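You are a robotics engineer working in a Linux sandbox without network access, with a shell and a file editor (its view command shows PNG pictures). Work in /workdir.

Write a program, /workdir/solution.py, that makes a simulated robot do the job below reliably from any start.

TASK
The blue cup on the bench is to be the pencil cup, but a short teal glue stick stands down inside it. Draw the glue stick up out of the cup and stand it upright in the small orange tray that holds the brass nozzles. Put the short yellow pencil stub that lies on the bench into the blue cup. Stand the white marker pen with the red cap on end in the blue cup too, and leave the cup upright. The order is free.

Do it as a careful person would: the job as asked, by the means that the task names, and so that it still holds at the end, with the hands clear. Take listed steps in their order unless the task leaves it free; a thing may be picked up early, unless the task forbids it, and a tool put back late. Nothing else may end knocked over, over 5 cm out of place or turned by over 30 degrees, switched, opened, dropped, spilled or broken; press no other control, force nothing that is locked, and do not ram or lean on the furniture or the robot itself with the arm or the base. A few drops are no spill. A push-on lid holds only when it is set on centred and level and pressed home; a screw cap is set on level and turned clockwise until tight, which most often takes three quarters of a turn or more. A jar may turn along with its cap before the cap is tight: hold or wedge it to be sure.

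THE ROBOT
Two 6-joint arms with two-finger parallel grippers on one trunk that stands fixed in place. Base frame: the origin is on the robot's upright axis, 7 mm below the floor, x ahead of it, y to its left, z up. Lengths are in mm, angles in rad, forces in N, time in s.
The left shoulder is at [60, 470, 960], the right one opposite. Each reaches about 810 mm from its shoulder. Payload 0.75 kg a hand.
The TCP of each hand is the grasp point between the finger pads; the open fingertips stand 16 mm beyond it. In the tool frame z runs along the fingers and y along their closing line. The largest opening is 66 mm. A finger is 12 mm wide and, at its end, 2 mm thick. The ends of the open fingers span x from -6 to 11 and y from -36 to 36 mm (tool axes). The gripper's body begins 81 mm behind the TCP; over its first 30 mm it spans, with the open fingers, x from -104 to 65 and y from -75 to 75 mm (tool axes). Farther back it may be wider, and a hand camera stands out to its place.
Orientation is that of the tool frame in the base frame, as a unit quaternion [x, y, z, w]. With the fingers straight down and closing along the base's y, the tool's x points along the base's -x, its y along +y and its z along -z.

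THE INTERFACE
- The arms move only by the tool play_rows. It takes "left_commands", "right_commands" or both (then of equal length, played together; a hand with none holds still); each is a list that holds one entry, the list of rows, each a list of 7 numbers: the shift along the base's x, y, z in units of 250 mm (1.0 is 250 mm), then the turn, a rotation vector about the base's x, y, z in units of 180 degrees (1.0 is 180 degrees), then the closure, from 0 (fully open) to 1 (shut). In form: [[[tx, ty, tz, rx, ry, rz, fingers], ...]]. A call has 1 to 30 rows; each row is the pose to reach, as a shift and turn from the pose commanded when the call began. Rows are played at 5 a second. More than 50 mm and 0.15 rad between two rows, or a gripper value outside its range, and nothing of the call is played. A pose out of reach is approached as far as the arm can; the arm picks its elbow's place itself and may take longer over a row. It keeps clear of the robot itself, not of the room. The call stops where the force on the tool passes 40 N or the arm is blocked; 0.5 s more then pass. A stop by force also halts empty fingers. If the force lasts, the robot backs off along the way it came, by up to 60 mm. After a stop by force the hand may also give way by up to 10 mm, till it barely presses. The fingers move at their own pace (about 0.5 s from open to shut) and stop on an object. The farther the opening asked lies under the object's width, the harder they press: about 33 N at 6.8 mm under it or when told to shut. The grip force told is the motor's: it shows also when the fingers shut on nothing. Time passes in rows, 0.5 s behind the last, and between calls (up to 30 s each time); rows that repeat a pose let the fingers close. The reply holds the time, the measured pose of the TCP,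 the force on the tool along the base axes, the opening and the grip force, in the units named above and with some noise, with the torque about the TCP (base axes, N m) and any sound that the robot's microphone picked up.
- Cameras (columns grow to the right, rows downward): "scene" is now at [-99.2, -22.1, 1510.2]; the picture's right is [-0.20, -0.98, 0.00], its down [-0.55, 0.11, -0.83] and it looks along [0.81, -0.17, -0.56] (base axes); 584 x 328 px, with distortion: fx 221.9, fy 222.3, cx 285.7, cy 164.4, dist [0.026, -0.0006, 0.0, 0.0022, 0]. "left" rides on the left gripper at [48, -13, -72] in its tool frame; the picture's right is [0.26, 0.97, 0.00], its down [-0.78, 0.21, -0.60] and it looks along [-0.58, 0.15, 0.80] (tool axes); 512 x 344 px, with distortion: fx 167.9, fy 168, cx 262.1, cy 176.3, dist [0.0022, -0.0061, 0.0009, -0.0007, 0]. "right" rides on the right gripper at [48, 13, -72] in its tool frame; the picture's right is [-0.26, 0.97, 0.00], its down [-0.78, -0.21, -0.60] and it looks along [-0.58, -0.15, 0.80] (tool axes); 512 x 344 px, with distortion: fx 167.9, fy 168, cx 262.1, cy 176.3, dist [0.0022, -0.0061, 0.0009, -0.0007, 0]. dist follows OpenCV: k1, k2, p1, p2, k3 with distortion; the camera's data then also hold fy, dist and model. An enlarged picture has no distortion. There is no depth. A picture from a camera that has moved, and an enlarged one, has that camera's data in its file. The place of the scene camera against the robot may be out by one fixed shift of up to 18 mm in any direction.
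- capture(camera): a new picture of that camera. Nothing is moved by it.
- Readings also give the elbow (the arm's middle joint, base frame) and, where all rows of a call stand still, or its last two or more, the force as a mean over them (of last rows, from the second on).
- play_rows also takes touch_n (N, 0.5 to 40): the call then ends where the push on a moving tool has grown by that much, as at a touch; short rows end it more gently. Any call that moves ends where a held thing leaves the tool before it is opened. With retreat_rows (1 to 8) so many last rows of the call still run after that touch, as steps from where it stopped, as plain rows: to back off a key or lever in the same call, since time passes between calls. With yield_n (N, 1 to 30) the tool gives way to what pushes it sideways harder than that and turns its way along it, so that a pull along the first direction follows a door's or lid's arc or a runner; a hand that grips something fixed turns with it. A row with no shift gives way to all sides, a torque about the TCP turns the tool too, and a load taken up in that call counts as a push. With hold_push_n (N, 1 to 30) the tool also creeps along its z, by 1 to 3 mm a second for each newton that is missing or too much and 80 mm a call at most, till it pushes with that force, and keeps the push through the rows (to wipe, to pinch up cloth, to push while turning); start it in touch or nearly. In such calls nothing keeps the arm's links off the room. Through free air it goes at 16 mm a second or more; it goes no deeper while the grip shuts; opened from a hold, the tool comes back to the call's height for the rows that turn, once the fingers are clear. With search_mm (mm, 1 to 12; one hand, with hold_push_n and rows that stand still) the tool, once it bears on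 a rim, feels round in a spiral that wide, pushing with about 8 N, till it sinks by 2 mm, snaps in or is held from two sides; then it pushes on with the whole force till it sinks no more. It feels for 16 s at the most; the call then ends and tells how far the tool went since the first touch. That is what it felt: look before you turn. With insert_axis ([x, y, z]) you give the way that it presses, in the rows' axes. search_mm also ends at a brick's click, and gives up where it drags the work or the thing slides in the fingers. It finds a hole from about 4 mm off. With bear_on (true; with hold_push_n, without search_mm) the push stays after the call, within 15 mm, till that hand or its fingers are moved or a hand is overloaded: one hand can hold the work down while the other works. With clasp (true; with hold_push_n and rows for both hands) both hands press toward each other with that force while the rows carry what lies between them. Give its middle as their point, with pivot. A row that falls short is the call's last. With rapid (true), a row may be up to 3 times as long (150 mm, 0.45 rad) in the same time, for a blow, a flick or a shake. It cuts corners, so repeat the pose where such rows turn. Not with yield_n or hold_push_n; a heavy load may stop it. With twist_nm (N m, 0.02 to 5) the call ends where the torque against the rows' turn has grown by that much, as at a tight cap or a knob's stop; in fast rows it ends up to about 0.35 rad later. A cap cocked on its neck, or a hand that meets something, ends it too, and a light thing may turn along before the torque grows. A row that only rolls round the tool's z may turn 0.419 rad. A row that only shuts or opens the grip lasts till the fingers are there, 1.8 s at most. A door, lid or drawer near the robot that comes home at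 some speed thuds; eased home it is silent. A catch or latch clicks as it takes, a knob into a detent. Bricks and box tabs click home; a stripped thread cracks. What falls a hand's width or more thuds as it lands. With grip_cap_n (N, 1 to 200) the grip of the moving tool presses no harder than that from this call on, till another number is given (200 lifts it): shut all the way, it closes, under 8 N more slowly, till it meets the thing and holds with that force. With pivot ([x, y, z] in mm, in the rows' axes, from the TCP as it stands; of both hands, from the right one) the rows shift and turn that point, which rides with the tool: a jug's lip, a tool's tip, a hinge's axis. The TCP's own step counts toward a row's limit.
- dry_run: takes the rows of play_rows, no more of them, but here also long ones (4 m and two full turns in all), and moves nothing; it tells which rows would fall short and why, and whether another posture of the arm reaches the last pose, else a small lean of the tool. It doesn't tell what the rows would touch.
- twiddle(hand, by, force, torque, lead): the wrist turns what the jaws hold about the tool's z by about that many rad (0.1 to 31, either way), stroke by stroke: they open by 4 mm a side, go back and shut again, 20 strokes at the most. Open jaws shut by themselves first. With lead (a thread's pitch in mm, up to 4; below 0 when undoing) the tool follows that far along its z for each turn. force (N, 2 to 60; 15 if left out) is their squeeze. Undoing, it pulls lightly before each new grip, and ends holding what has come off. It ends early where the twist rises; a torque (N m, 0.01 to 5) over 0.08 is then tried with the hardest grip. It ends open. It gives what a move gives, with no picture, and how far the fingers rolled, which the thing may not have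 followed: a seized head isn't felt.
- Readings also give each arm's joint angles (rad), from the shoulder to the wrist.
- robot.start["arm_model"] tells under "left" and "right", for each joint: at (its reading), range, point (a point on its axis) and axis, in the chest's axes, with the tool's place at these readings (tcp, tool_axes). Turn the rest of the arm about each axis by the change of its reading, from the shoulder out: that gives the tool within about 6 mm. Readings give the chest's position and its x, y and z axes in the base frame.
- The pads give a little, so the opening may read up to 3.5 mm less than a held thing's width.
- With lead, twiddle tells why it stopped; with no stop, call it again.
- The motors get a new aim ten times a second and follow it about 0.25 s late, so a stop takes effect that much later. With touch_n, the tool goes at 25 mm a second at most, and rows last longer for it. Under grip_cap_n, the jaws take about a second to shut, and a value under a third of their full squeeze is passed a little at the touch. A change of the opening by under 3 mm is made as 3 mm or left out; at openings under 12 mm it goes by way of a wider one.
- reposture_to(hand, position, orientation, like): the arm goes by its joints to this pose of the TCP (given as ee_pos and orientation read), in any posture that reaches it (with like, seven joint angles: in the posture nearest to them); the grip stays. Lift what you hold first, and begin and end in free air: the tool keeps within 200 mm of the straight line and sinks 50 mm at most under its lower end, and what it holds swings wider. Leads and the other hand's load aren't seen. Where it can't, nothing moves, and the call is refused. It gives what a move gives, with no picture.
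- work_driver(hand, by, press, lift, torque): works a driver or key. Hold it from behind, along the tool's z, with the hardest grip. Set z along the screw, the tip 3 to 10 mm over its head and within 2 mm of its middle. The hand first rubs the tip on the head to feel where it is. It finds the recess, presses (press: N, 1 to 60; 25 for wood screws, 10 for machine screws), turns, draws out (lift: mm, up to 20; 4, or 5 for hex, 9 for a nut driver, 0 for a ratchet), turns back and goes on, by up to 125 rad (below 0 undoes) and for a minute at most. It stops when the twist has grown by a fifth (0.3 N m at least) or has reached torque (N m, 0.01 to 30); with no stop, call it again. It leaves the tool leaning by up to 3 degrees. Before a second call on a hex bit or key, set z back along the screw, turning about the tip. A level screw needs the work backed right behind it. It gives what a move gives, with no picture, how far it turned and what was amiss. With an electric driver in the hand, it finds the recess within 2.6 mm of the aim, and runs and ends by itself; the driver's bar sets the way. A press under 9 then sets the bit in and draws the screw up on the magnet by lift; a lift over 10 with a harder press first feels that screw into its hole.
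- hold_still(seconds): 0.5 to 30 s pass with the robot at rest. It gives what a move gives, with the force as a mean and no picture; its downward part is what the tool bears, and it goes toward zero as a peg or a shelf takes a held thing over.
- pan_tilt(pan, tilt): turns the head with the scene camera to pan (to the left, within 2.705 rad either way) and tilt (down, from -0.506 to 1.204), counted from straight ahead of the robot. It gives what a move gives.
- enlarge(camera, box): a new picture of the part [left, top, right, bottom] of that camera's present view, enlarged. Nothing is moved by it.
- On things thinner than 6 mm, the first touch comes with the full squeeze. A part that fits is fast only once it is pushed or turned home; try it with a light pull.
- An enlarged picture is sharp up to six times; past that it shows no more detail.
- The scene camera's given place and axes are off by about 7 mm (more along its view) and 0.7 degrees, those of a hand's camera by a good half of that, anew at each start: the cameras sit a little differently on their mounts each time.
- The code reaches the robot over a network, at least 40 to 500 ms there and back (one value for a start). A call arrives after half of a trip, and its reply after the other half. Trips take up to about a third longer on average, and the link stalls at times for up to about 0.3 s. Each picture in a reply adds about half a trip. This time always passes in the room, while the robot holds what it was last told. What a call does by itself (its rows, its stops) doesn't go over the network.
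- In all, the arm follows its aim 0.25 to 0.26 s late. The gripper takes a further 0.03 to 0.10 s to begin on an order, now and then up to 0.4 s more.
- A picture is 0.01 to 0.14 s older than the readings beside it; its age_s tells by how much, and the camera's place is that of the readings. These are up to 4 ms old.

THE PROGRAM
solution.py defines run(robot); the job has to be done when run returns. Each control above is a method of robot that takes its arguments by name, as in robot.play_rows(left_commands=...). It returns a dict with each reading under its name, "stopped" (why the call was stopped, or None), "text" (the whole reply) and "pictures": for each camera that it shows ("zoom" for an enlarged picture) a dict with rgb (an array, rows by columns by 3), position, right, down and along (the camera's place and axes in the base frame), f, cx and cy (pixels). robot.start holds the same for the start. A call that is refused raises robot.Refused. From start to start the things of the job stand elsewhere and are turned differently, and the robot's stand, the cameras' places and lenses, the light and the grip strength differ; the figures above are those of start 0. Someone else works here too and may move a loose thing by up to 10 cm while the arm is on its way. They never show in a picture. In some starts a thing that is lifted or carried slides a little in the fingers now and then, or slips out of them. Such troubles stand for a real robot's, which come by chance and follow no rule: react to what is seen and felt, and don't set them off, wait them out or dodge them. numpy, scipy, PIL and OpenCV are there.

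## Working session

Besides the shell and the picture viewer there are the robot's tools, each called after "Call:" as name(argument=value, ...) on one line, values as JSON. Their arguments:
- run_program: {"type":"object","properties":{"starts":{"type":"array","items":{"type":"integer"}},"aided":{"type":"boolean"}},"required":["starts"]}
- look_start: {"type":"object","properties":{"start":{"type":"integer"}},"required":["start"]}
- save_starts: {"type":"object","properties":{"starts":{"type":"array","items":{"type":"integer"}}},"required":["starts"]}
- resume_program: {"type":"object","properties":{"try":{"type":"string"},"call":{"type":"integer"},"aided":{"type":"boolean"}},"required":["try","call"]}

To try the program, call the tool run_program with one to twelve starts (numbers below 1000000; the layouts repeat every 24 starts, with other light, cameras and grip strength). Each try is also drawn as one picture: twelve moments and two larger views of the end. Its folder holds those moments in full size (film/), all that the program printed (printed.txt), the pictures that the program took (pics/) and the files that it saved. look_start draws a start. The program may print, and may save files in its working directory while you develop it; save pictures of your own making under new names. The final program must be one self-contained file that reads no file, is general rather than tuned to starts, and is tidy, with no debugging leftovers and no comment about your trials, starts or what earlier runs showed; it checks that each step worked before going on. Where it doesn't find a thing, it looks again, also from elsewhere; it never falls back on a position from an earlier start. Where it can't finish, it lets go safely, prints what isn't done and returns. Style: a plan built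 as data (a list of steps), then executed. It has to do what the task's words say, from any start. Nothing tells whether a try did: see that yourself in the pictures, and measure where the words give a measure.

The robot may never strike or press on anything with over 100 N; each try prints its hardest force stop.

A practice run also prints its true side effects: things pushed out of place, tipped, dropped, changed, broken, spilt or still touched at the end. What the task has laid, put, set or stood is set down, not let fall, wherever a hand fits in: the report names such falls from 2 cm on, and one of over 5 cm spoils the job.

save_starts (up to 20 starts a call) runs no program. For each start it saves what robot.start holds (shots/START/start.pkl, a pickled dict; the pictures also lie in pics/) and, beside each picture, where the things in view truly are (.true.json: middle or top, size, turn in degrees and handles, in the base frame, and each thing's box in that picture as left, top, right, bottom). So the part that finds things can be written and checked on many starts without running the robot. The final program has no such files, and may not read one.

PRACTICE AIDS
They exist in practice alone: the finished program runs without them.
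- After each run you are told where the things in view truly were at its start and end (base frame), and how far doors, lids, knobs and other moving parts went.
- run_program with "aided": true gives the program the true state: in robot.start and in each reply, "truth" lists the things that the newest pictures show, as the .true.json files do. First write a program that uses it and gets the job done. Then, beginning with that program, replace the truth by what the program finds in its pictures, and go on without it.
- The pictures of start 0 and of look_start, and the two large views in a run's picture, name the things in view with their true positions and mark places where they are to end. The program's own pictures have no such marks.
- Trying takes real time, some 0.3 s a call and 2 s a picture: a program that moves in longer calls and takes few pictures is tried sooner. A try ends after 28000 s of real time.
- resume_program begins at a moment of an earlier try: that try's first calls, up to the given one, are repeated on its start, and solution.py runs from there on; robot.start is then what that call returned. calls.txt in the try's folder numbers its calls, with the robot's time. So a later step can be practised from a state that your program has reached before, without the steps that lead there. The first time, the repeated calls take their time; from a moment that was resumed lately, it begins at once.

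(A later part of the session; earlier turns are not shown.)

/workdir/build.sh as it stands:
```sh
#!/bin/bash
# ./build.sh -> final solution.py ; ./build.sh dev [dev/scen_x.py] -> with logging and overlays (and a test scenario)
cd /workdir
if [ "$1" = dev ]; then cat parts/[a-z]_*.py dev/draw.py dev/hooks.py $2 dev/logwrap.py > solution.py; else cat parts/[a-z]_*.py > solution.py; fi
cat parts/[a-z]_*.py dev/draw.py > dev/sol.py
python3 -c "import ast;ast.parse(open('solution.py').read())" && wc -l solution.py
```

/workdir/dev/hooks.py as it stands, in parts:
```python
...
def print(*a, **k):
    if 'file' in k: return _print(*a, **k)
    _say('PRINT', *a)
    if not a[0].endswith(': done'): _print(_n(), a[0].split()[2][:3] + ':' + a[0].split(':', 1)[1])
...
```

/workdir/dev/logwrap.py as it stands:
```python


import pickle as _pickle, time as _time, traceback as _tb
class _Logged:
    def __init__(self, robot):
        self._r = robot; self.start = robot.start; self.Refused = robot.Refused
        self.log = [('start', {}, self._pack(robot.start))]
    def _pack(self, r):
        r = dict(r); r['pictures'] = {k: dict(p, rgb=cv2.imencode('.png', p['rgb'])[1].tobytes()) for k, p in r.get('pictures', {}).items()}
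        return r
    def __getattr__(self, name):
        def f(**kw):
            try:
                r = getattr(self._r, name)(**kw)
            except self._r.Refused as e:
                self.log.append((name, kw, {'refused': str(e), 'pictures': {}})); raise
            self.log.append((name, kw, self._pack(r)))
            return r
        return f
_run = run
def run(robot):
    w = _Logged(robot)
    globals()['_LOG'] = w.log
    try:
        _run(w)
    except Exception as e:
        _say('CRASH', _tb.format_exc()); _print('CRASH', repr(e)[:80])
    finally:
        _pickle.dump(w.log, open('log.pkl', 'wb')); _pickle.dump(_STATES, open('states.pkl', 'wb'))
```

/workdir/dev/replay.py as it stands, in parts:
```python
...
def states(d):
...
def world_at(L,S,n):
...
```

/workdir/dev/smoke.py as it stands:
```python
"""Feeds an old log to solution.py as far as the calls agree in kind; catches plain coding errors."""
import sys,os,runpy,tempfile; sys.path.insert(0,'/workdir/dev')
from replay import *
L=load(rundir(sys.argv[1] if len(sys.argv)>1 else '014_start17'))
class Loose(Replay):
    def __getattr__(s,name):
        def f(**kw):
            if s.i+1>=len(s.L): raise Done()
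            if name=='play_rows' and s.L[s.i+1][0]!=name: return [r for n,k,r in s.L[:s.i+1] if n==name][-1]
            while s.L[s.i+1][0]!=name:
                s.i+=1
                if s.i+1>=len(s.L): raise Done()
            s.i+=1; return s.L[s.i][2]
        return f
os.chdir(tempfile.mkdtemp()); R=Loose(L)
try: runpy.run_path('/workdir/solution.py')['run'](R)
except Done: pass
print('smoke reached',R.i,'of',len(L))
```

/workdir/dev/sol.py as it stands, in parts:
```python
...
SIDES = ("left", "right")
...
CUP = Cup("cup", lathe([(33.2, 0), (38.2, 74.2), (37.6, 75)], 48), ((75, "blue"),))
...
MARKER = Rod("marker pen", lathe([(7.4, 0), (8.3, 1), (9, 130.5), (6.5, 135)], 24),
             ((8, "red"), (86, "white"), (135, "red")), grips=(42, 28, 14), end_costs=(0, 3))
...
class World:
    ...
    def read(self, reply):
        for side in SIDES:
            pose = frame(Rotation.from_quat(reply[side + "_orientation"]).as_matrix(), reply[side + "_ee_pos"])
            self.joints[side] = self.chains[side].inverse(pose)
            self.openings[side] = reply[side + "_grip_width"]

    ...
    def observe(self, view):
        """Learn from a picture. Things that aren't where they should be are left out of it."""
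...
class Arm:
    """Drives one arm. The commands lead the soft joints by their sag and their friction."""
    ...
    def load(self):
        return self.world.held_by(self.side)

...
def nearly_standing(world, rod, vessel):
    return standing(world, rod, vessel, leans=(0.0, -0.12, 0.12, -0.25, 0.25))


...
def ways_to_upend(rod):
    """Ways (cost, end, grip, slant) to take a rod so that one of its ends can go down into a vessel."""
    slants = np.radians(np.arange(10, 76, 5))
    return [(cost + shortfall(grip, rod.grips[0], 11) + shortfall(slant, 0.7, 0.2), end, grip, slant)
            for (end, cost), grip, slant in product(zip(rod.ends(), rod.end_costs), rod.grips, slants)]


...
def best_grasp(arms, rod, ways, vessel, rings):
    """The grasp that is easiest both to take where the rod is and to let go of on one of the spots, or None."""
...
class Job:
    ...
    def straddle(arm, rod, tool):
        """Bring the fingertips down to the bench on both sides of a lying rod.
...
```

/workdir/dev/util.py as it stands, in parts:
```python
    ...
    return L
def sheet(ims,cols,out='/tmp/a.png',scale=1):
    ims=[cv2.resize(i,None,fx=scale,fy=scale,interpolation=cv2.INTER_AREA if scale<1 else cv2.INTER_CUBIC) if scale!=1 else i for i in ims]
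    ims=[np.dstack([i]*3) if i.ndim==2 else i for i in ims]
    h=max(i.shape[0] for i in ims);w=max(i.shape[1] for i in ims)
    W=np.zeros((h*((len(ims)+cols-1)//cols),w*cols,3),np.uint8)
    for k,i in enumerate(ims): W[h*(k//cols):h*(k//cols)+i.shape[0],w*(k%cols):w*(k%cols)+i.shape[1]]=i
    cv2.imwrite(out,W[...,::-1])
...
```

Call:
run_program(starts=[197,53,149,121], aided=true)

```text
start 197: the program ran to its end; ended at 289 s after 192 calls; force stops 0; side effects: none; picture: runs/027_start197/film.png
truly, at the start (base frame, mm): glue stick middle [551.0, 20.0, 919.0], turned -95.0 degrees; screw tray top [407.0, 248.0, 864.0], turned -78.0 degrees; carpenter pencil middle [385.0, 143.0, 865.0], turned -10.0 degrees; printed cup middle [551.0, 20.0, 899.0], turned -95.0 degrees; marker pen middle [638.0, -82.0, 870.0], turned -33.0 degrees; brass nozzle middle [403.0, 234.0, 869.0], turned -88.0 degrees; brass nozzle middle [398.0, 259.0, 869.0], turned -88.0 degrees; screw tray middle [407.0, 248.0, 874.0], turned -78.0 degrees; press ram middle [468.0, 429.0, 1024.0], slid to -0.0 (shut 0.0, open 62.0); press lever middle [509.0, 468.0, 1121.0], turned to -0.0 degrees (shut 0.0, open 110.0); sanding block middle [547.0, 302.0, 876.0], turned -95.0 degrees; ball bearing middle [573.0, 149.0, 865.0], turned -95.0 degrees; printed wheel middle [589.0, 217.0, 867.0], turned -95.0 degrees; ball bearing middle [613.0, 145.0, 865.0], turned -95.0 degrees; cleaning cloth middle [295.0, 295.0, 727.0], its own corners [[300.0, 408.0, 648.0], [281.0, 181.0, 656.0], [294.0, 188.0, 656.0], [306.0, 415.0, 663.0]], 9% lying open
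truly, at the end (base frame, mm): glue stick middle [551.0, 20.0, 919.0], turned -95.0 degrees; screw tray top [407.0, 248.0, 864.0], turned -78.0 degrees; carpenter pencil middle [385.0, 143.0, 865.0], turned -10.0 degrees; printed cup middle [551.0, 20.0, 899.0], turned -95.0 degrees; marker pen middle [689.0, -116.0, 870.0], turned -33.0 degrees; press ram middle [468.0, 429.0, 1024.0], slid to -0.0 (shut 0.0, open 62.0); press lever middle [509.0, 468.0, 1121.0], turned to -0.0 degrees (shut 0.0, open 110.0); brass nozzle middle [398.0, 259.0, 869.0], turned -88.0 degrees; screw tray middle [407.0, 248.0, 874.0], turned -78.0 degrees; brass nozzle middle [403.0, 234.0, 869.0], turned -88.0 degrees; sanding block middle [547.0, 302.0, 876.0], turned -95.0 degrees; cleaning cloth middle [295.0, 295.0, 727.0], its own corners [[300.0, 408.0, 648.0], [281.0, 181.0, 656.0], [294.0, 188.0, 656.0], [306.0, 415.0, 663.0]], 9% lying open; steel cup middle [637.0, 414.0, 891.0], turned -95.0 degrees
truly, parts that move: press ram slides from 0 (shut) to 62 (open) mm: -0 at the start, -0 to -0 on the way, -0 at the end; press lever turns from 0 (shut) to 110 (open) degrees: -0 at the start, -0 to -0 on the way, -0 at the end
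21/16 25? 31/16 33/16 34/16

start 53: the program ran to its end; ended at 318 s after 208 calls; force stops 0; side effects: none; picture: runs/027_start53/film.png
truly, at the start (base frame, mm): glue stick middle [551.0, 20.0, 919.0], turned -95.0 degrees; screw tray top [407.0, 248.0, 864.0], turned -78.0 degrees; carpenter pencil middle [385.0, 143.0, 865.0], turned -10.0 degrees; printed cup middle [551.0, 20.0, 899.0], turned -95.0 degrees; marker pen middle [638.0, -82.0, 870.0], turned -33.0 degrees; brass nozzle middle [403.0, 234.0, 869.0], turned -88.0 degrees; brass nozzle middle [398.0, 259.0, 869.0], turned -88.0 degrees; screw tray middle [407.0, 248.0, 874.0], turned -78.0 degrees; press ram middle [468.0, 429.0, 1024.0], slid to -0.0 (shut 0.0, open 62.0); press lever middle [509.0, 468.0, 1121.0], turned to -0.0 degrees (shut 0.0, open 110.0); sanding block middle [547.0, 302.0, 876.0], turned -95.0 degrees; ball bearing middle [573.0, 149.0, 865.0], turned -95.0 degrees; printed wheel middle [589.0, 217.0, 867.0], turned -95.0 degrees; ball bearing middle [613.0, 145.0, 865.0], turned -95.0 degrees; cleaning cloth middle [295.0, 295.0, 727.0], its own corners [[300.0, 408.0, 648.0], [281.0, 181.0, 656.0], [294.0, 188.0, 656.0], [306.0, 415.0, 663.0]], 9% lying open
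truly, at the end (base frame, mm): glue stick middle [551.0, 20.0, 919.0], turned -95.0 degrees; screw tray top [407.0, 248.0, 864.0], turned -78.0 degrees; carpenter pencil middle [385.0, 143.0, 865.0], turned -10.0 degrees; printed cup middle [551.0, 20.0, 899.0], turned -95.0 degrees; marker pen middle [645.0, -76.0, 870.0], turned -36.0 degrees; press ram middle [468.0, 429.0, 1024.0], slid to -0.0 (shut 0.0, open 62.0); press lever middle [509.0, 468.0, 1121.0], turned to -0.0 degrees (shut 0.0, open 110.0); brass nozzle middle [398.0, 259.0, 869.0], turned -88.0 degrees; screw tray middle [407.0, 248.0, 874.0], turned -78.0 degrees; brass nozzle middle [403.0, 234.0, 869.0], turned -88.0 degrees; sanding block middle [547.0, 302.0, 876.0], turned -95.0 degrees; cleaning cloth middle [295.0, 295.0, 727.0], its own corners [[300.0, 408.0, 648.0], [281.0, 181.0, 656.0], [294.0, 188.0, 656.0], [306.0, 415.0, 663.0]], 9% lying open; steel cup middle [637.0, 414.0, 891.0], turned -95.0 degrees
truly, parts that move: press ram slides from 0 (shut) to 62 (open) mm: -0 at the start, -0 to -0 on the way, -0 at the end; press lever turns from 0 (shut) to 110 (open) degrees: -0 at the start, -0 to -0 on the way, -0 at the end
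26/16 26/16 28/16 28/15 29/15

start 149: the program ran to its end; ended at 259 s after 146 calls; force stops 0; side effects: none; picture: runs/027_start149/film.png
truly, at the start (base frame, mm): glue stick middle [551.0, 20.0, 919.0], turned -95.0 degrees; screw tray top [408.0, 248.0, 864.0], turned -78.0 degrees; carpenter pencil middle [385.0, 143.0, 865.0], turned -10.0 degrees; printed cup middle [551.0, 20.0, 899.0], turned -95.0 degrees; marker pen middle [638.0, -82.0, 870.0], turned -33.0 degrees; brass nozzle middle [403.0, 234.0, 869.0], turned -88.0 degrees; brass nozzle middle [398.0, 259.0, 869.0], turned -88.0 degrees; screw tray middle [408.0, 248.0, 874.0], turned -78.0 degrees; press ram middle [468.0, 429.0, 1024.0], slid to -0.0 (shut 0.0, open 62.0); press lever middle [509.0, 468.0, 1121.0], turned to -0.0 degrees (shut 0.0, open 110.0); sanding block middle [547.0, 301.0, 876.0], turned -95.0 degrees; ball bearing middle [573.0, 148.0, 865.0], turned -95.0 degrees; printed wheel middle [589.0, 217.0, 867.0], turned -95.0 degrees; cleaning cloth middle [296.0, 295.0, 727.0], its own corners [[300.0, 408.0, 648.0], [281.0, 181.0, 656.0], [294.0, 188.0, 656.0], [306.0, 414.0, 663.0]], 9% lying open; ball bearing middle [613.0, 145.0, 865.0], turned -95.0 degrees
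truly, at the end (base frame, mm): glue stick middle [551.0, 20.0, 919.0], turned -95.0 degrees; screw tray top [408.0, 248.0, 864.0], turned -78.0 degrees; carpenter pencil middle [385.0, 143.0, 865.0], turned -10.0 degrees; printed cup middle [551.0, 20.0, 899.0], turned -95.0 degrees; marker pen middle [734.0, -93.0, 870.0], turned -32.0 degrees; press ram middle [468.0, 429.0, 1024.0], slid to -0.0 (shut 0.0, open 62.0); press lever middle [509.0, 468.0, 1121.0], turned to -0.0 degrees (shut 0.0, open 110.0); brass nozzle middle [398.0, 259.0, 869.0], turned -88.0 degrees; screw tray middle [408.0, 248.0, 874.0], turned -78.0 degrees; brass nozzle middle [403.0, 234.0, 869.0], turned -88.0 degrees; sanding block middle [547.0, 301.0, 876.0], turned -95.0 degrees; cleaning cloth middle [296.0, 295.0, 727.0], its own corners [[300.0, 408.0, 648.0], [281.0, 181.0, 656.0], [294.0, 188.0, 656.0], [306.0, 414.0, 663.0]], 9% lying open; steel cup middle [638.0, 414.0, 891.0], turned -95.0 degrees
truly, parts that move: press ram slides from 0 (shut) to 62 (open) mm: -0 at the start, -0 to -0 on the way, -0 at the end; press lever turns from 0 (shut) to 110 (open) degrees: -0 at the start, -0 to -0 on the way, -0 at the end
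21/15 26/16 28/16 29? -

start 121: the program ran to its end; ended at 335 s after 193 calls; force stops 0; side effects: none; picture: runs/027_start121/film.png
truly, at the start (base frame, mm): glue stick middle [525.0, -45.0, 915.0], turned -131.0 degrees; screw tray top [496.0, 184.0, 861.0], turned -123.0 degrees; carpenter pencil middle [398.0, 53.0, 861.0], turned -53.0 degrees; printed cup middle [525.0, -45.0, 896.0], turned -131.0 degrees; marker pen middle [646.0, -197.0, 867.0], turned 117.0 degrees; screw tray middle [496.0, 184.0, 870.0], turned -123.0 degrees; ball bearing middle [618.0, 47.0, 861.0], turned -131.0 degrees
truly, at the end (base frame, mm): glue stick middle [525.0, -45.0, 915.0], turned -131.0 degrees; screw tray top [496.0, 184.0, 861.0], turned -123.0 degrees; carpenter pencil middle [398.0, 53.0, 861.0], turned -53.0 degrees; printed cup middle [525.0, -45.0, 896.0], turned -131.0 degrees; marker pen middle [651.0, -192.0, 867.0], turned 113.0 degrees; brass nozzle middle [496.0, 199.0, 866.0], turned -133.0 degrees; brass nozzle middle [483.0, 178.0, 866.0], turned -133.0 degrees; screw tray middle [496.0, 184.0, 870.0], turned -123.0 degrees; press ram middle [695.0, 337.0, 1021.0], slid to -0.0 (shut 0.0, open 62.0)
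truly, parts that move: press ram slides from 0 (shut) to 62 (open) mm: -0 at the start, -0 to -0 on the way, -0 at the end
17/15 16/15 16/15 16/16 16/15
```

```bash
cd /workdir && ./build.sh dev; python3 dev/grips.py 27 marker
```

```text
1774 solution.py
27_121 -15 roll  0.43 at  40 depth -0.9 y  0.8 depth -0.6 y  1.0 [15.3, 15.3, 15.6, 15.6] 
27_121 -20 roll  0.44 at  38 depth -0.8 y -0.8 depth -0.6 y -0.9 [15.3, 15.3, 15.3, 15.3] 
27_121 -20 roll  0.44 at  39 depth -0.7 y  0.5 depth  0.1 y -0.5 [15.3, 15.3, 15.3, 15.3] 
27_121 -20 roll  0.43 at  38 depth -1.6 y  1.8 depth -1.1 y  1.5 [15.6, 15.6, 15.6, 15.6] 
27_121 -20 roll  0.44 at  40 depth  0.3 y -1.8 depth  0.4 y -1.9 [15.3, 15.3, 15.3, 15.3] 
27_149 -15 roll -0.43 at  26 depth  2.3 y -0.7 depth  2.5 y -0.8 [15.4, 15.4, 15.4, 15.4] 
27_149 -15 roll -0.54 at  43 depth  0.9 y  2.3 depth  1.0 y  1.9 [15.5, 15.5, 15.5, 15.5] 
27_149 -15 roll -0.53 at  29 depth  1.6 y  0.7 depth  1.8 y  0.7 [15.5, 15.5, 15.5, 15.5] 
27_197 -20 roll -0.42 at  41 depth  1.2 y -1.9 depth  1.3 y -2.0 [15.6, 15.6, 15.6, 15.5] 
27_197 -15 roll -0.53 at  28 depth  1.9 y -0.9 depth  1.9 y -0.8 [15.5, 15.5, 15.5, 15.5] 
27_197 -15 roll -0.53 at  27 depth  1.8 y -1.2 depth  1.9 y -1.2 [15.6, 15.6, 15.6, 15.6] 
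27_197 -15 roll -0.53 at  14 depth  2.9 y  0.2 depth  2.7 y -0.0 [15.6, 15.6, 15.6, 15.6] 
27_53 -15 roll -0.54 at  41 depth  0.8 y -0.6 depth  1.1 y -0.2 [15.7, 15.7, 15.7, 15.7] 
27_53 -15 roll -0.54 at  41 depth  1.9 y  2.3 depth  1.9 y  2.3 [15.7, 15.7, 15.7, 15.7] 
27_53 -15 roll -0.53 at  41 depth  1.3 y -0.3 depth  1.4 y -0.3 [15.7, 15.7, 15.7, 15.7] 
27_53 -15 roll -0.53 at  27 depth  1.8 y  0.0 depth  1.5 y  0.3 [15.4, 15.4, 15.4, 15.4] 
27_53 -15 roll -0.54 at  27 depth  2.1 y  0.7 depth  2.1 y  0.3 [15.4, 15.4, 15.4, 15.4] 
```

```bash
cd /workdir && ./build.sh && awk 'length>120' solution.py | wc -l; grep -n "open(\|pickle\|truth\|imwrite" solution.py; python3 dev/smoke.py 024_start114 | tail -3; cp solution.py /tmp/final_v1.py
```

```text
1687 solution.py
0
1612:    def lay_in_the_open(self, rod, vessel):
1646:                self.lay_in_the_open(rod, vessel)
put the pencil stub into the cup: done
stand the marker pen in the cup: done
smoke reached 160 of 161
```

Call:
run_program(starts=[1008,1009,1010,1011,1012,1013,1014,1015,1016,1017,1018,1019])

```text
start 1008: the program ran to its end; ended at 211 s after 161 calls; force stops 0; side effects: none; picture: runs/028_start1008/film.png
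truly, at the start (base frame, mm): glue stick middle [531.0, 19.0, 925.0], turned -132.0 degrees; screw tray top [539.0, 292.0, 870.0], turned 125.0 degrees; carpenter pencil middle [502.0, 121.0, 871.0], turned -121.0 degrees; printed cup middle [531.0, 19.0, 905.0], turned -132.0 degrees; marker pen middle [629.0, -151.0, 876.0], turned 36.0 degrees; screw tray middle [539.0, 292.0, 880.0], turned 125.0 degrees; ball bearing middle [627.0, 108.0, 871.0], turned -132.0 degrees
truly, at the end (base frame, mm): glue stick middle [540.0, 258.0, 920.0], turned -132.0 degrees; screw tray top [539.0, 292.0, 870.0], turned 125.0 degrees; carpenter pencil middle [548.0, 4.0, 907.0], turned 49.0 degrees; printed cup middle [533.0, 18.0, 905.0], turned -133.0 degrees; marker pen middle [523.0, 26.0, 944.0], turned 32.0 degrees; screw tray middle [539.0, 292.0, 880.0], turned 125.0 degrees
truly, parts that move: press ram slides from 0 (shut) to 62 (open) mm: -0 at the start, -0 to -0 on the way, -0 at the end; press lever turns from 0 (shut) to 110 (open) degrees: -0 at the start, -0 to -0 on the way, -0 at the end
stand the glue stick in the tray: done
put the pencil stub into the cup: done
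stand the marker pen in the cup: done

start 1009: the program ran to its end; ended at 256 s after 190 calls; force stops 0; side effects: none; picture: runs/028_start1009/film.png
truly, at the start (base frame, mm): glue stick middle [525.0, -45.0, 915.0], turned -131.0 degrees; screw tray top [496.0, 184.0, 861.0], turned -123.0 degrees; carpenter pencil middle [398.0, 53.0, 861.0], turned -53.0 degrees; printed cup middle [525.0, -45.0, 896.0], turned -131.0 degrees; marker pen middle [646.0, -197.0, 867.0], turned 117.0 degrees; screw tray middle [496.0, 184.0, 870.0], turned -123.0 degrees; ball bearing middle [618.0, 47.0, 861.0], turned -131.0 degrees
truly, at the end (base frame, mm): glue stick middle [526.0, 199.0, 910.0], turned -53.0 degrees; screw tray top [496.0, 184.0, 861.0], turned -123.0 degrees; carpenter pencil middle [541.0, -31.0, 898.0], turned 128.0 degrees; printed cup middle [526.0, -45.0, 896.0], turned -130.0 degrees; marker pen middle [516.0, -51.0, 934.0], turned -83.0 degrees; brass nozzle middle [496.0, 199.0, 866.0], turned -133.0 degrees; brass nozzle middle [483.0, 178.0, 866.0], turned -133.0 degrees; screw tray middle [496.0, 184.0, 870.0], turned -123.0 degrees; press ram middle [694.0, 337.0, 1021.0], slid to -0.0 (shut 0.0, open 62.0)
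truly, parts that move: press ram slides from 0 (shut) to 62 (open) mm: -0 at the start, -0 to -0 on the way, -0 at the end; press lever turns from 0 (shut) to 110 (open) degrees: -0 at the start, -0 to -0 on the way, -0 at the end
stand the marker pen in the cup: the marker pen slipped out of the fingers
stand the glue stick in the tray: done
put the pencil stub into the cup: done
stand the marker pen in the cup: done

start 1010: the program ran to its end; ended at 210 s after 161 calls; force stops 0; side effects: none; picture: runs/028_start1010/film.png
truly, at the start (base frame, mm): glue stick middle [536.0, 27.0, 909.0], turned -132.0 degrees; screw tray top [479.0, 129.0, 855.0], turned -22.0 degrees; carpenter pencil middle [409.0, 172.0, 855.0], turned 140.0 degrees; printed cup middle [536.0, 27.0, 889.0], turned -132.0 degrees; marker pen middle [542.0, -167.0, 861.0], turned 175.0 degrees; screw tray middle [479.0, 129.0, 864.0], turned -22.0 degrees; ball bearing middle [631.0, 116.0, 855.0], turned -132.0 degrees
truly, at the end (base frame, mm): glue stick middle [463.0, 151.0, 904.0], turned -80.0 degrees; screw tray top [479.0, 129.0, 855.0], turned -22.0 degrees; carpenter pencil middle [550.0, 13.0, 891.0], turned -134.0 degrees; printed cup middle [537.0, 27.0, 889.0], turned -132.0 degrees; marker pen middle [527.0, 35.0, 928.0], turned 49.0 degrees
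truly, parts that move: press ram slides from 0 (shut) to 62 (open) mm: -0 at the start, -0 to -0 on the way, -0 at the end; press lever turns from 0 (shut) to 110 (open) degrees: -0 at the start, -0 to -0 on the way, -0 at the end
stand the glue stick in the tray: done
put the pencil stub into the cup: done
stand the marker pen in the cup: done

start 1011: the program ran to its end; ended at 269 s after 173 calls; force stops 0; side effects: none; picture: runs/028_start1011/film.png
truly, at the start (base frame, mm): glue stick middle [505.0, -32.0, 913.0], turned -137.0 degrees; screw tray top [480.0, 138.0, 858.0], turned 98.0 degrees; carpenter pencil middle [321.0, 11.0, 859.0], turned 19.0 degrees; printed cup middle [505.0, -32.0, 893.0], turned -137.0 degrees; marker pen middle [612.0, -243.0, 864.0], turned -166.0 degrees; screw tray middle [480.0, 138.0, 868.0], turned 98.0 degrees; ball bearing middle [606.0, 50.0, 859.0], turned -137.0 degrees
truly, at the end (base frame, mm): glue stick middle [468.0, 109.0, 908.0], turned 143.0 degrees; screw tray top [480.0, 138.0, 858.0], turned 98.0 degrees; carpenter pencil middle [520.0, -19.0, 895.0], turned 128.0 degrees; printed cup middle [506.0, -31.0, 893.0], turned -136.0 degrees; marker pen middle [497.0, -41.0, 932.0], turned -113.0 degrees
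truly, parts that move: press ram slides from 0 (shut) to 62 (open) mm: -0 at the start, -0 to -0 on the way, -0 at the end; press lever turns from 0 (shut) to 110 (open) degrees: -0 at the start, -0 to -0 on the way, -0 at the end
stand the marker pen in the cup: the marker pen is not where it was
stand the glue stick in the tray: done
put the pencil stub into the cup: done
stand the marker pen in the cup: done

start 1012: the program ran to its end; ended at 294 s after 176 calls; force stops 0; side effects: none; picture: runs/028_start1012/film.png
truly, at the start (base frame, mm): glue stick middle [522.0, 30.0, 910.0], turned -134.0 degrees; screw tray top [522.0, 253.0, 856.0], turned -62.0 degrees; carpenter pencil middle [420.0, 27.0, 856.0], turned -56.0 degrees; printed cup middle [522.0, 30.0, 890.0], turned -134.0 degrees; marker pen middle [624.0, -216.0, 862.0], turned 166.0 degrees; screw tray middle [522.0, 253.0, 865.0], turned -62.0 degrees; ball bearing middle [620.0, 116.0, 856.0], turned -134.0 degrees; ball bearing middle [649.0, 88.0, 856.0], turned -134.0 degrees
truly, at the end (base frame, mm): glue stick middle [526.0, 283.0, 905.0], turned -143.0 degrees; screw tray top [522.0, 253.0, 856.0], turned -62.0 degrees; carpenter pencil middle [536.0, 17.0, 892.0], turned 40.0 degrees; printed cup middle [522.0, 30.0, 890.0], turned -134.0 degrees; marker pen middle [510.0, 37.0, 929.0], turned 77.0 degrees; screw tray middle [522.0, 253.0, 865.0], turned -62.0 degrees; brass nozzle middle [522.0, 239.0, 861.0], turned -72.0 degrees
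truly, parts that move: press ram slides from 0 (shut) to 62 (open) mm: -0 at the start, -0 to -0 on the way, -0 at the end; press lever turns from 0 (shut) to 110 (open) degrees: -0 at the start, -0 to -0 on the way, -0 at the end
stand the marker pen in the cup: the marker pen is not where it was
stand the glue stick in the tray: done
put the pencil stub into the cup: done
stand the marker pen in the cup: done

start 1013: the program ran to its end; ended at 245 s after 165 calls; force stops 0; side effects: none; picture: runs/028_start1013/film.png
truly, at the start (base frame, mm): glue stick middle [551.0, 20.0, 919.0], turned -95.0 degrees; screw tray top [408.0, 248.0, 864.0], turned -78.0 degrees; carpenter pencil middle [385.0, 143.0, 865.0], turned -10.0 degrees; printed cup middle [551.0, 20.0, 899.0], turned -95.0 degrees; marker pen middle [638.0, -82.0, 870.0], turned -33.0 degrees; brass nozzle middle [403.0, 234.0, 869.0], turned -88.0 degrees; brass nozzle middle [398.0, 259.0, 869.0], turned -88.0 degrees; screw tray middle [408.0, 248.0, 874.0], turned -78.0 degrees; press ram middle [468.0, 429.0, 1024.0], slid to -0.0 (shut 0.0, open 62.0); press lever middle [509.0, 468.0, 1121.0], turned to -0.0 degrees (shut 0.0, open 110.0); sanding block middle [547.0, 301.0, 876.0], turned -95.0 degrees; ball bearing middle [573.0, 148.0, 865.0], turned -95.0 degrees; printed wheel middle [589.0, 217.0, 867.0], turned -95.0 degrees; ball bearing middle [613.0, 145.0, 865.0], turned -95.0 degrees; cleaning cloth middle [296.0, 295.0, 727.0], its own corners [[300.0, 408.0, 648.0], [281.0, 181.0, 656.0], [294.0, 188.0, 656.0], [306.0, 414.0, 663.0]], 9% lying open
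truly, at the end (base frame, mm): glue stick middle [419.0, 277.0, 914.0], turned 48.0 degrees; screw tray top [408.0, 248.0, 864.0], turned -78.0 degrees; carpenter pencil middle [566.0, 6.0, 901.0], turned 50.0 degrees; printed cup middle [552.0, 20.0, 899.0], turned -95.0 degrees; marker pen middle [541.0, 31.0, 938.0], turned 138.0 degrees; press ram middle [468.0, 429.0, 1024.0], slid to -0.0 (shut 0.0, open 62.0); press lever middle [509.0, 468.0, 1121.0], turned to -0.0 degrees (shut 0.0, open 110.0); screw tray middle [408.0, 248.0, 874.0], turned -78.0 degrees; sanding block middle [547.0, 301.0, 876.0], turned -95.0 degrees; cleaning cloth middle [296.0, 295.0, 727.0], its own corners [[300.0, 408.0, 648.0], [281.0, 181.0, 656.0], [294.0, 188.0, 656.0], [306.0, 414.0, 663.0]], 9% lying open; steel cup middle [638.0, 414.0, 891.0], turned -95.0 degrees
truly, parts that move: press ram slides from 0 (shut) to 62 (open) mm: -0 at the start, -0 to -0 on the way, -0 at the end; press lever turns from 0 (shut) to 110 (open) degrees: -0 at the start, -0 to -0 on the way, -0 at the end
stand the glue stick in the tray: done
put the pencil stub into the cup: done
stand the marker pen in the cup: done

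start 1014: the program ran to its end; ended at 308 s after 185 calls; force stops 0; side effects: none; picture: runs/028_start1014/film.png
truly, at the start (base frame, mm): glue stick middle [547.0, 23.0, 927.0], turned -129.0 degrees; screw tray top [538.0, 267.0, 872.0], turned 63.0 degrees; carpenter pencil middle [433.0, 115.0, 873.0], turned -136.0 degrees; printed cup middle [547.0, 23.0, 907.0], turned -129.0 degrees; marker pen middle [567.0, -138.0, 878.0], turned 117.0 degrees; screw tray middle [538.0, 267.0, 882.0], turned 63.0 degrees; ball bearing middle [638.0, 117.0, 873.0], turned -129.0 degrees
truly, at the end (base frame, mm): glue stick middle [536.0, 297.0, 922.0], turned -72.0 degrees; screw tray top [539.0, 267.0, 872.0], turned 62.0 degrees; carpenter pencil middle [562.0, 13.0, 909.0], turned 66.0 degrees; printed cup middle [546.0, 23.0, 907.0], turned -127.0 degrees; marker pen middle [533.0, 31.0, 946.0], turned 26.0 degrees; screw tray middle [539.0, 267.0, 882.0], turned 62.0 degrees; brass nozzle middle [551.0, 274.0, 877.0], turned 52.0 degrees; brass nozzle middle [539.0, 252.0, 877.0], turned 52.0 degrees; press ram middle [709.0, 408.0, 1032.0], slid to -0.0 (shut 0.0, open 62.0)
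truly, parts that move: press ram slides from 0 (shut) to 62 (open) mm: -0 at the start, -0 to -0 on the way, -0 at the end; press lever turns from 0 (shut) to 110 (open) degrees: -0 at the start, -0 to -0 on the way, -0 at the end
put the pencil stub into the cup: the pencil stub is not where it was
stand the glue stick in the tray: done
put the pencil stub into the cup: done
stand the marker pen in the cup: done

start 1015: the program ran to its end; ended at 255 s after 158 calls; force stops 0; side effects: none; picture: runs/028_start1015/film.png
truly, at the start (base frame, mm): glue stick middle [541.0, 64.0, 926.0], turned -134.0 degrees; screw tray top [578.0, 307.0, 872.0], turned -125.0 degrees; carpenter pencil middle [478.0, 137.0, 872.0], turned -9.0 degrees; printed cup middle [541.0, 64.0, 906.0], turned -134.0 degrees; marker pen middle [485.0, 5.0, 878.0], turned -33.0 degrees; screw tray middle [578.0, 307.0, 881.0], turned -125.0 degrees; ball bearing middle [639.0, 151.0, 872.0], turned -134.0 degrees
truly, at the end (base frame, mm): glue stick middle [608.0, 319.0, 921.0], turned -101.0 degrees; screw tray top [578.0, 307.0, 872.0], turned -125.0 degrees; carpenter pencil middle [560.0, 56.0, 909.0], turned -115.0 degrees; printed cup middle [542.0, 64.0, 906.0], turned -134.0 degrees; marker pen middle [532.0, 69.0, 945.0], turned -18.0 degrees; brass nozzle middle [565.0, 301.0, 877.0], turned -135.0 degrees; screw tray middle [578.0, 307.0, 881.0], turned -125.0 degrees
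truly, parts that move: press ram slides from 0 (shut) to 62 (open) mm: -0 at the start, -0 to -0 on the way, -0 at the end; press lever turns from 0 (shut) to 110 (open) degrees: -0 at the start, -0 to -0 on the way, -0 at the end
stand the glue stick in the tray: done
put the pencil stub into the cup: done
stand the marker pen in the cup: done

start 1016: the program ran to its end; ended at 227 s after 158 calls; force stops 0; side effects: none; picture: runs/028_start1016/film.png
truly, at the start (base frame, mm): glue stick middle [504.0, -10.0, 926.0], turned -128.0 degrees; screw tray top [450.0, 192.0, 871.0], turned -85.0 degrees; carpenter pencil middle [454.0, -77.0, 872.0], turned 13.0 degrees; printed cup middle [504.0, -10.0, 906.0], turned -128.0 degrees; marker pen middle [511.0, -165.0, 878.0], turned 22.0 degrees; brass nozzle middle [444.0, 179.0, 876.0], turned -95.0 degrees; brass nozzle middle [442.0, 204.0, 876.0], turned -95.0 degrees; screw tray middle [450.0, 192.0, 881.0], turned -85.0 degrees; ball bearing middle [592.0, 86.0, 872.0], turned -128.0 degrees; ball bearing middle [623.0, 61.0, 872.0], turned -128.0 degrees
truly, at the end (base frame, mm): glue stick middle [464.0, 219.0, 921.0], turned -65.0 degrees; screw tray top [450.0, 192.0, 871.0], turned -85.0 degrees; carpenter pencil middle [516.0, 6.0, 908.0], turned 135.0 degrees; printed cup middle [504.0, -10.0, 906.0], turned -127.0 degrees; marker pen middle [499.0, -21.0, 945.0], turned -13.0 degrees; press ram middle [657.0, 378.0, 1031.0], slid to -0.0 (shut 0.0, open 62.0); screw tray middle [450.0, 192.0, 881.0], turned -85.0 degrees; brass nozzle middle [444.0, 178.0, 877.0], turned -95.0 degrees; press lever middle [712.0, 389.0, 1129.0], turned to -0.0 degrees (shut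 0.0, open 110.0); cleaning cloth middle [439.0, 360.0, 734.0], its own corners [[504.0, 452.0, 656.0], [365.0, 272.0, 663.0], [379.0, 271.0, 664.0], [513.0, 454.0, 670.0]], 9% lying open
truly, parts that move: press ram slides from 0 (shut) to 62 (open) mm: -0 at the start, -0 to -0 on the way, -0 at the end; press lever turns from 0 (shut) to 110 (open) degrees: -0 at the start, -0 to -0 on the way, -0 at the end
stand the glue stick in the tray: done
put the pencil stub into the cup: done
stand the marker pen in the cup: done

start 1017: the program ran to its end; ended at 199 s after 157 calls; force stops 0; side effects: none; picture: runs/028_start1017/film.png
truly, at the start (base frame, mm): glue stick middle [550.0, 89.0, 919.0], turned -132.0 degrees; screw tray top [505.0, 237.0, 864.0], turned 130.0 degrees; carpenter pencil middle [439.0, 186.0, 865.0], turned 60.0 degrees; printed cup middle [550.0, 89.0, 899.0], turned -132.0 degrees; marker pen middle [595.0, -101.0, 870.0], turned -163.0 degrees; screw tray middle [505.0, 237.0, 874.0], turned 130.0 degrees; ball bearing middle [645.0, 178.0, 865.0], turned -132.0 degrees
truly, at the end (base frame, mm): glue stick middle [510.0, 206.0, 914.0], turned -102.0 degrees; screw tray top [505.0, 237.0, 864.0], turned 130.0 degrees; carpenter pencil middle [563.0, 81.0, 899.0], turned -122.0 degrees; printed cup middle [550.0, 89.0, 899.0], turned -132.0 degrees; marker pen middle [536.0, 93.0, 938.0], turned 99.0 degrees; brass nozzle middle [503.0, 252.0, 869.0], turned 120.0 degrees; screw tray middle [505.0, 237.0, 874.0], turned 130.0 degrees; brass nozzle middle [519.0, 232.0, 869.0], turned 120.0 degrees
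truly, parts that move: press ram slides from 0 (shut) to 62 (open) mm: -0 at the start, -0 to -0 on the way, -0 at the end; press lever turns from 0 (shut) to 110 (open) degrees: -0 at the start, -0 to -0 on the way, -0 at the end
stand the glue stick in the tray: done
put the pencil stub into the cup: done
stand the marker pen in the cup: done

start 1018: the program ran to its end; ended at 195 s after 159 calls; force stops 0; side effects: none; picture: runs/028_start1018/film.png
truly, at the start (base frame, mm): glue stick middle [519.0, -11.0, 917.0], turned -136.0 degrees; screw tray top [579.0, 253.0, 862.0], turned 65.0 degrees; carpenter pencil middle [445.0, 42.0, 863.0], turned -143.0 degrees; printed cup middle [519.0, -11.0, 897.0], turned -136.0 degrees; marker pen middle [620.0, -133.0, 869.0], turned 42.0 degrees; screw tray middle [579.0, 253.0, 872.0], turned 65.0 degrees; ball bearing middle [620.0, 72.0, 863.0], turned -136.0 degrees
truly, at the end (base frame, mm): glue stick middle [553.0, 236.0, 912.0], turned -132.0 degrees; carpenter pencil middle [531.0, -26.0, 899.0], turned 40.0 degrees; printed cup middle [518.0, -10.0, 897.0], turned -136.0 degrees; marker pen middle [509.0, 3.0, 936.0], turned 76.0 degrees; screw tray middle [579.0, 253.0, 872.0], turned 65.0 degrees
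truly, parts that move: press ram slides from 0 (shut) to 62 (open) mm: -0 at the start, -0 to -0 on the way, -0 at the end; press lever turns from 0 (shut) to 110 (open) degrees: -0 at the start, -0 to -0 on the way, -0 at the end
stand the glue stick in the tray: done
put the pencil stub into the cup: done
stand the marker pen in the cup: done

start 1019: the program ran to its end; ended at 226 s after 178 calls; force stops 0; side effects: none; picture: runs/028_start1019/film.png
truly, at the start (base frame, mm): glue stick middle [519.0, -6.0, 910.0], turned -134.0 degrees; screw tray top [580.0, 292.0, 855.0], turned -159.0 degrees; carpenter pencil middle [467.0, 113.0, 856.0], turned 116.0 degrees; printed cup middle [519.0, -6.0, 890.0], turned -134.0 degrees; marker pen middle [609.0, -254.0, 861.0], turned 11.0 degrees; screw tray middle [580.0, 292.0, 865.0], turned -159.0 degrees; ball bearing middle [616.0, 82.0, 856.0], turned -134.0 degrees; ball bearing middle [645.0, 54.0, 856.0], turned -134.0 degrees
truly, at the end (base frame, mm): glue stick middle [612.0, 288.0, 905.0], turned -78.0 degrees; screw tray top [580.0, 292.0, 855.0], turned -159.0 degrees; carpenter pencil middle [536.0, 10.0, 892.0], turned -50.0 degrees; printed cup middle [521.0, -3.0, 890.0], turned -132.0 degrees; marker pen middle [512.0, -10.0, 929.0], turned 85.0 degrees; screw tray middle [580.0, 292.0, 865.0], turned -159.0 degrees
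truly, parts that move: press ram slides from 0 (shut) to 62 (open) mm: -0 at the start, -0 to -0 on the way, -0 at the end; press lever turns from 0 (shut) to 110 (open) degrees: -0 at the start, -0 to -0 on the way, -0 at the end
put the pencil stub into the cup: the pencil stub is not where it was
stand the glue stick in the tray: done
put the pencil stub into the cup: done
stand the marker pen in the cup: done
```

```bash
cd /workdir
ls runs/028_start1008 runs/028_start1008/film; ls runs/028_start1008/pics | tail -6; cat > dev/ends.py <<'E'
import sys,glob,cv2,numpy as np
tiles=[]
for d in sorted(glob.glob(f'/workdir/runs/{sys.argv[1]}_*')):
    fs=sorted(glob.glob(d+'/pics/*.png'))
    for f in (fs[-3],fs[-1]):
        im=cv2.imread(f); h,w=im.shape[:2]; im=cv2.resize(im[:,(w-h)//2:(w+h)//2],(200,200),interpolation=cv2.INTER_AREA)
        cv2.putText(im,d.split('start')[1],(3,14),0,.5,(0,255,255),1); tiles.append(im)
while len(tiles)%6: tiles.append(0*tiles[0])
cv2.imwrite('/tmp/a.png',np.vstack([np.hstack(tiles[i:i+6]) for i in range(0,len(tiles),6)]))
E
python3 dev/ends.py 028
```

```text
runs/028_start1008:
calls.txt
film
film.png
pics
printed.txt
solution.py

runs/028_start1008/film:
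00_0s.png
01_18s.png
02_22s.png
03_40s.png
04_61s.png
05_85s.png
06_96s.png
07_117s.png
08_138s.png
09_164s.png
10_185s.png
11_211s.png
185_zoom.json
185_zoom.png
186_zoom.json
186_zoom.png
187_zoom.json
187_zoom.png
```

View /tmp/a.png

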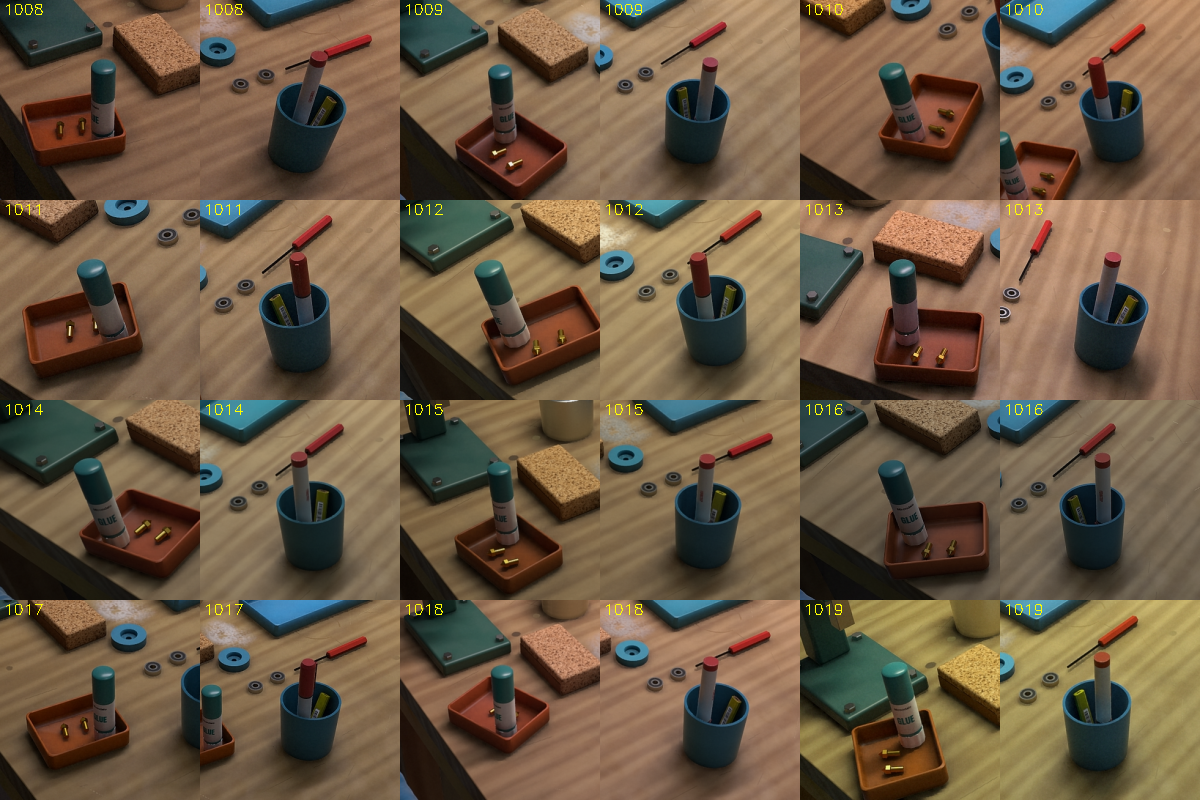

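```bash
cd /workdir && cat > dev/capcost.py <<'E'
import sys,re; sys.path.insert(0,'/workdir/dev')
from replay import *
import sol
from sol import *
out={}
for d in sorted(glob.glob('/workdir/runs/02[34]_*')):
    g=open(d+'/dbg.txt').read(); n=int(re.search(r'\[(\d+)\] GRASP marker',g).group(1))
    L=load(d); S=states(d); w,v=world_at(L,S,max(k for k in S if k<=n)); w.observe(v)
    if MARKER not in w.berths: continue
    class R: start=L[0][2]
    arms=[Arm(R,w,s) for s in SIDES]; r=[]
    for kind in (0,1):
        gr=best_grasp(arms,MARKER,[x for x in ways_to_upend(MARKER) if (x[1][2,2]<0)==kind],CUP,nearly_standing(w,MARKER,CUP))
        r.append(f'{gr.cost:.0f}' if gr else '-')
    out[int(d.split('start')[1])%24]='/'.join(r)
print(*[f'{k}:{out[k]}' for k in sorted(out)])
E
python3 dev/capcost.py
```

```text
0:-/5 1:19/17 2:1/20 3:2/- 4:1/- 5:-/26 6:7/6 7:17/4 8:-/5 9:5/- 10:-/4 11:-/5 12:1/- 13:-/10 14:9/26 15:3/4 16:31/4 17:12/16 18:1/13 19:-/5 20:1/4 21:-/7 22:3/7 23:1/17
```

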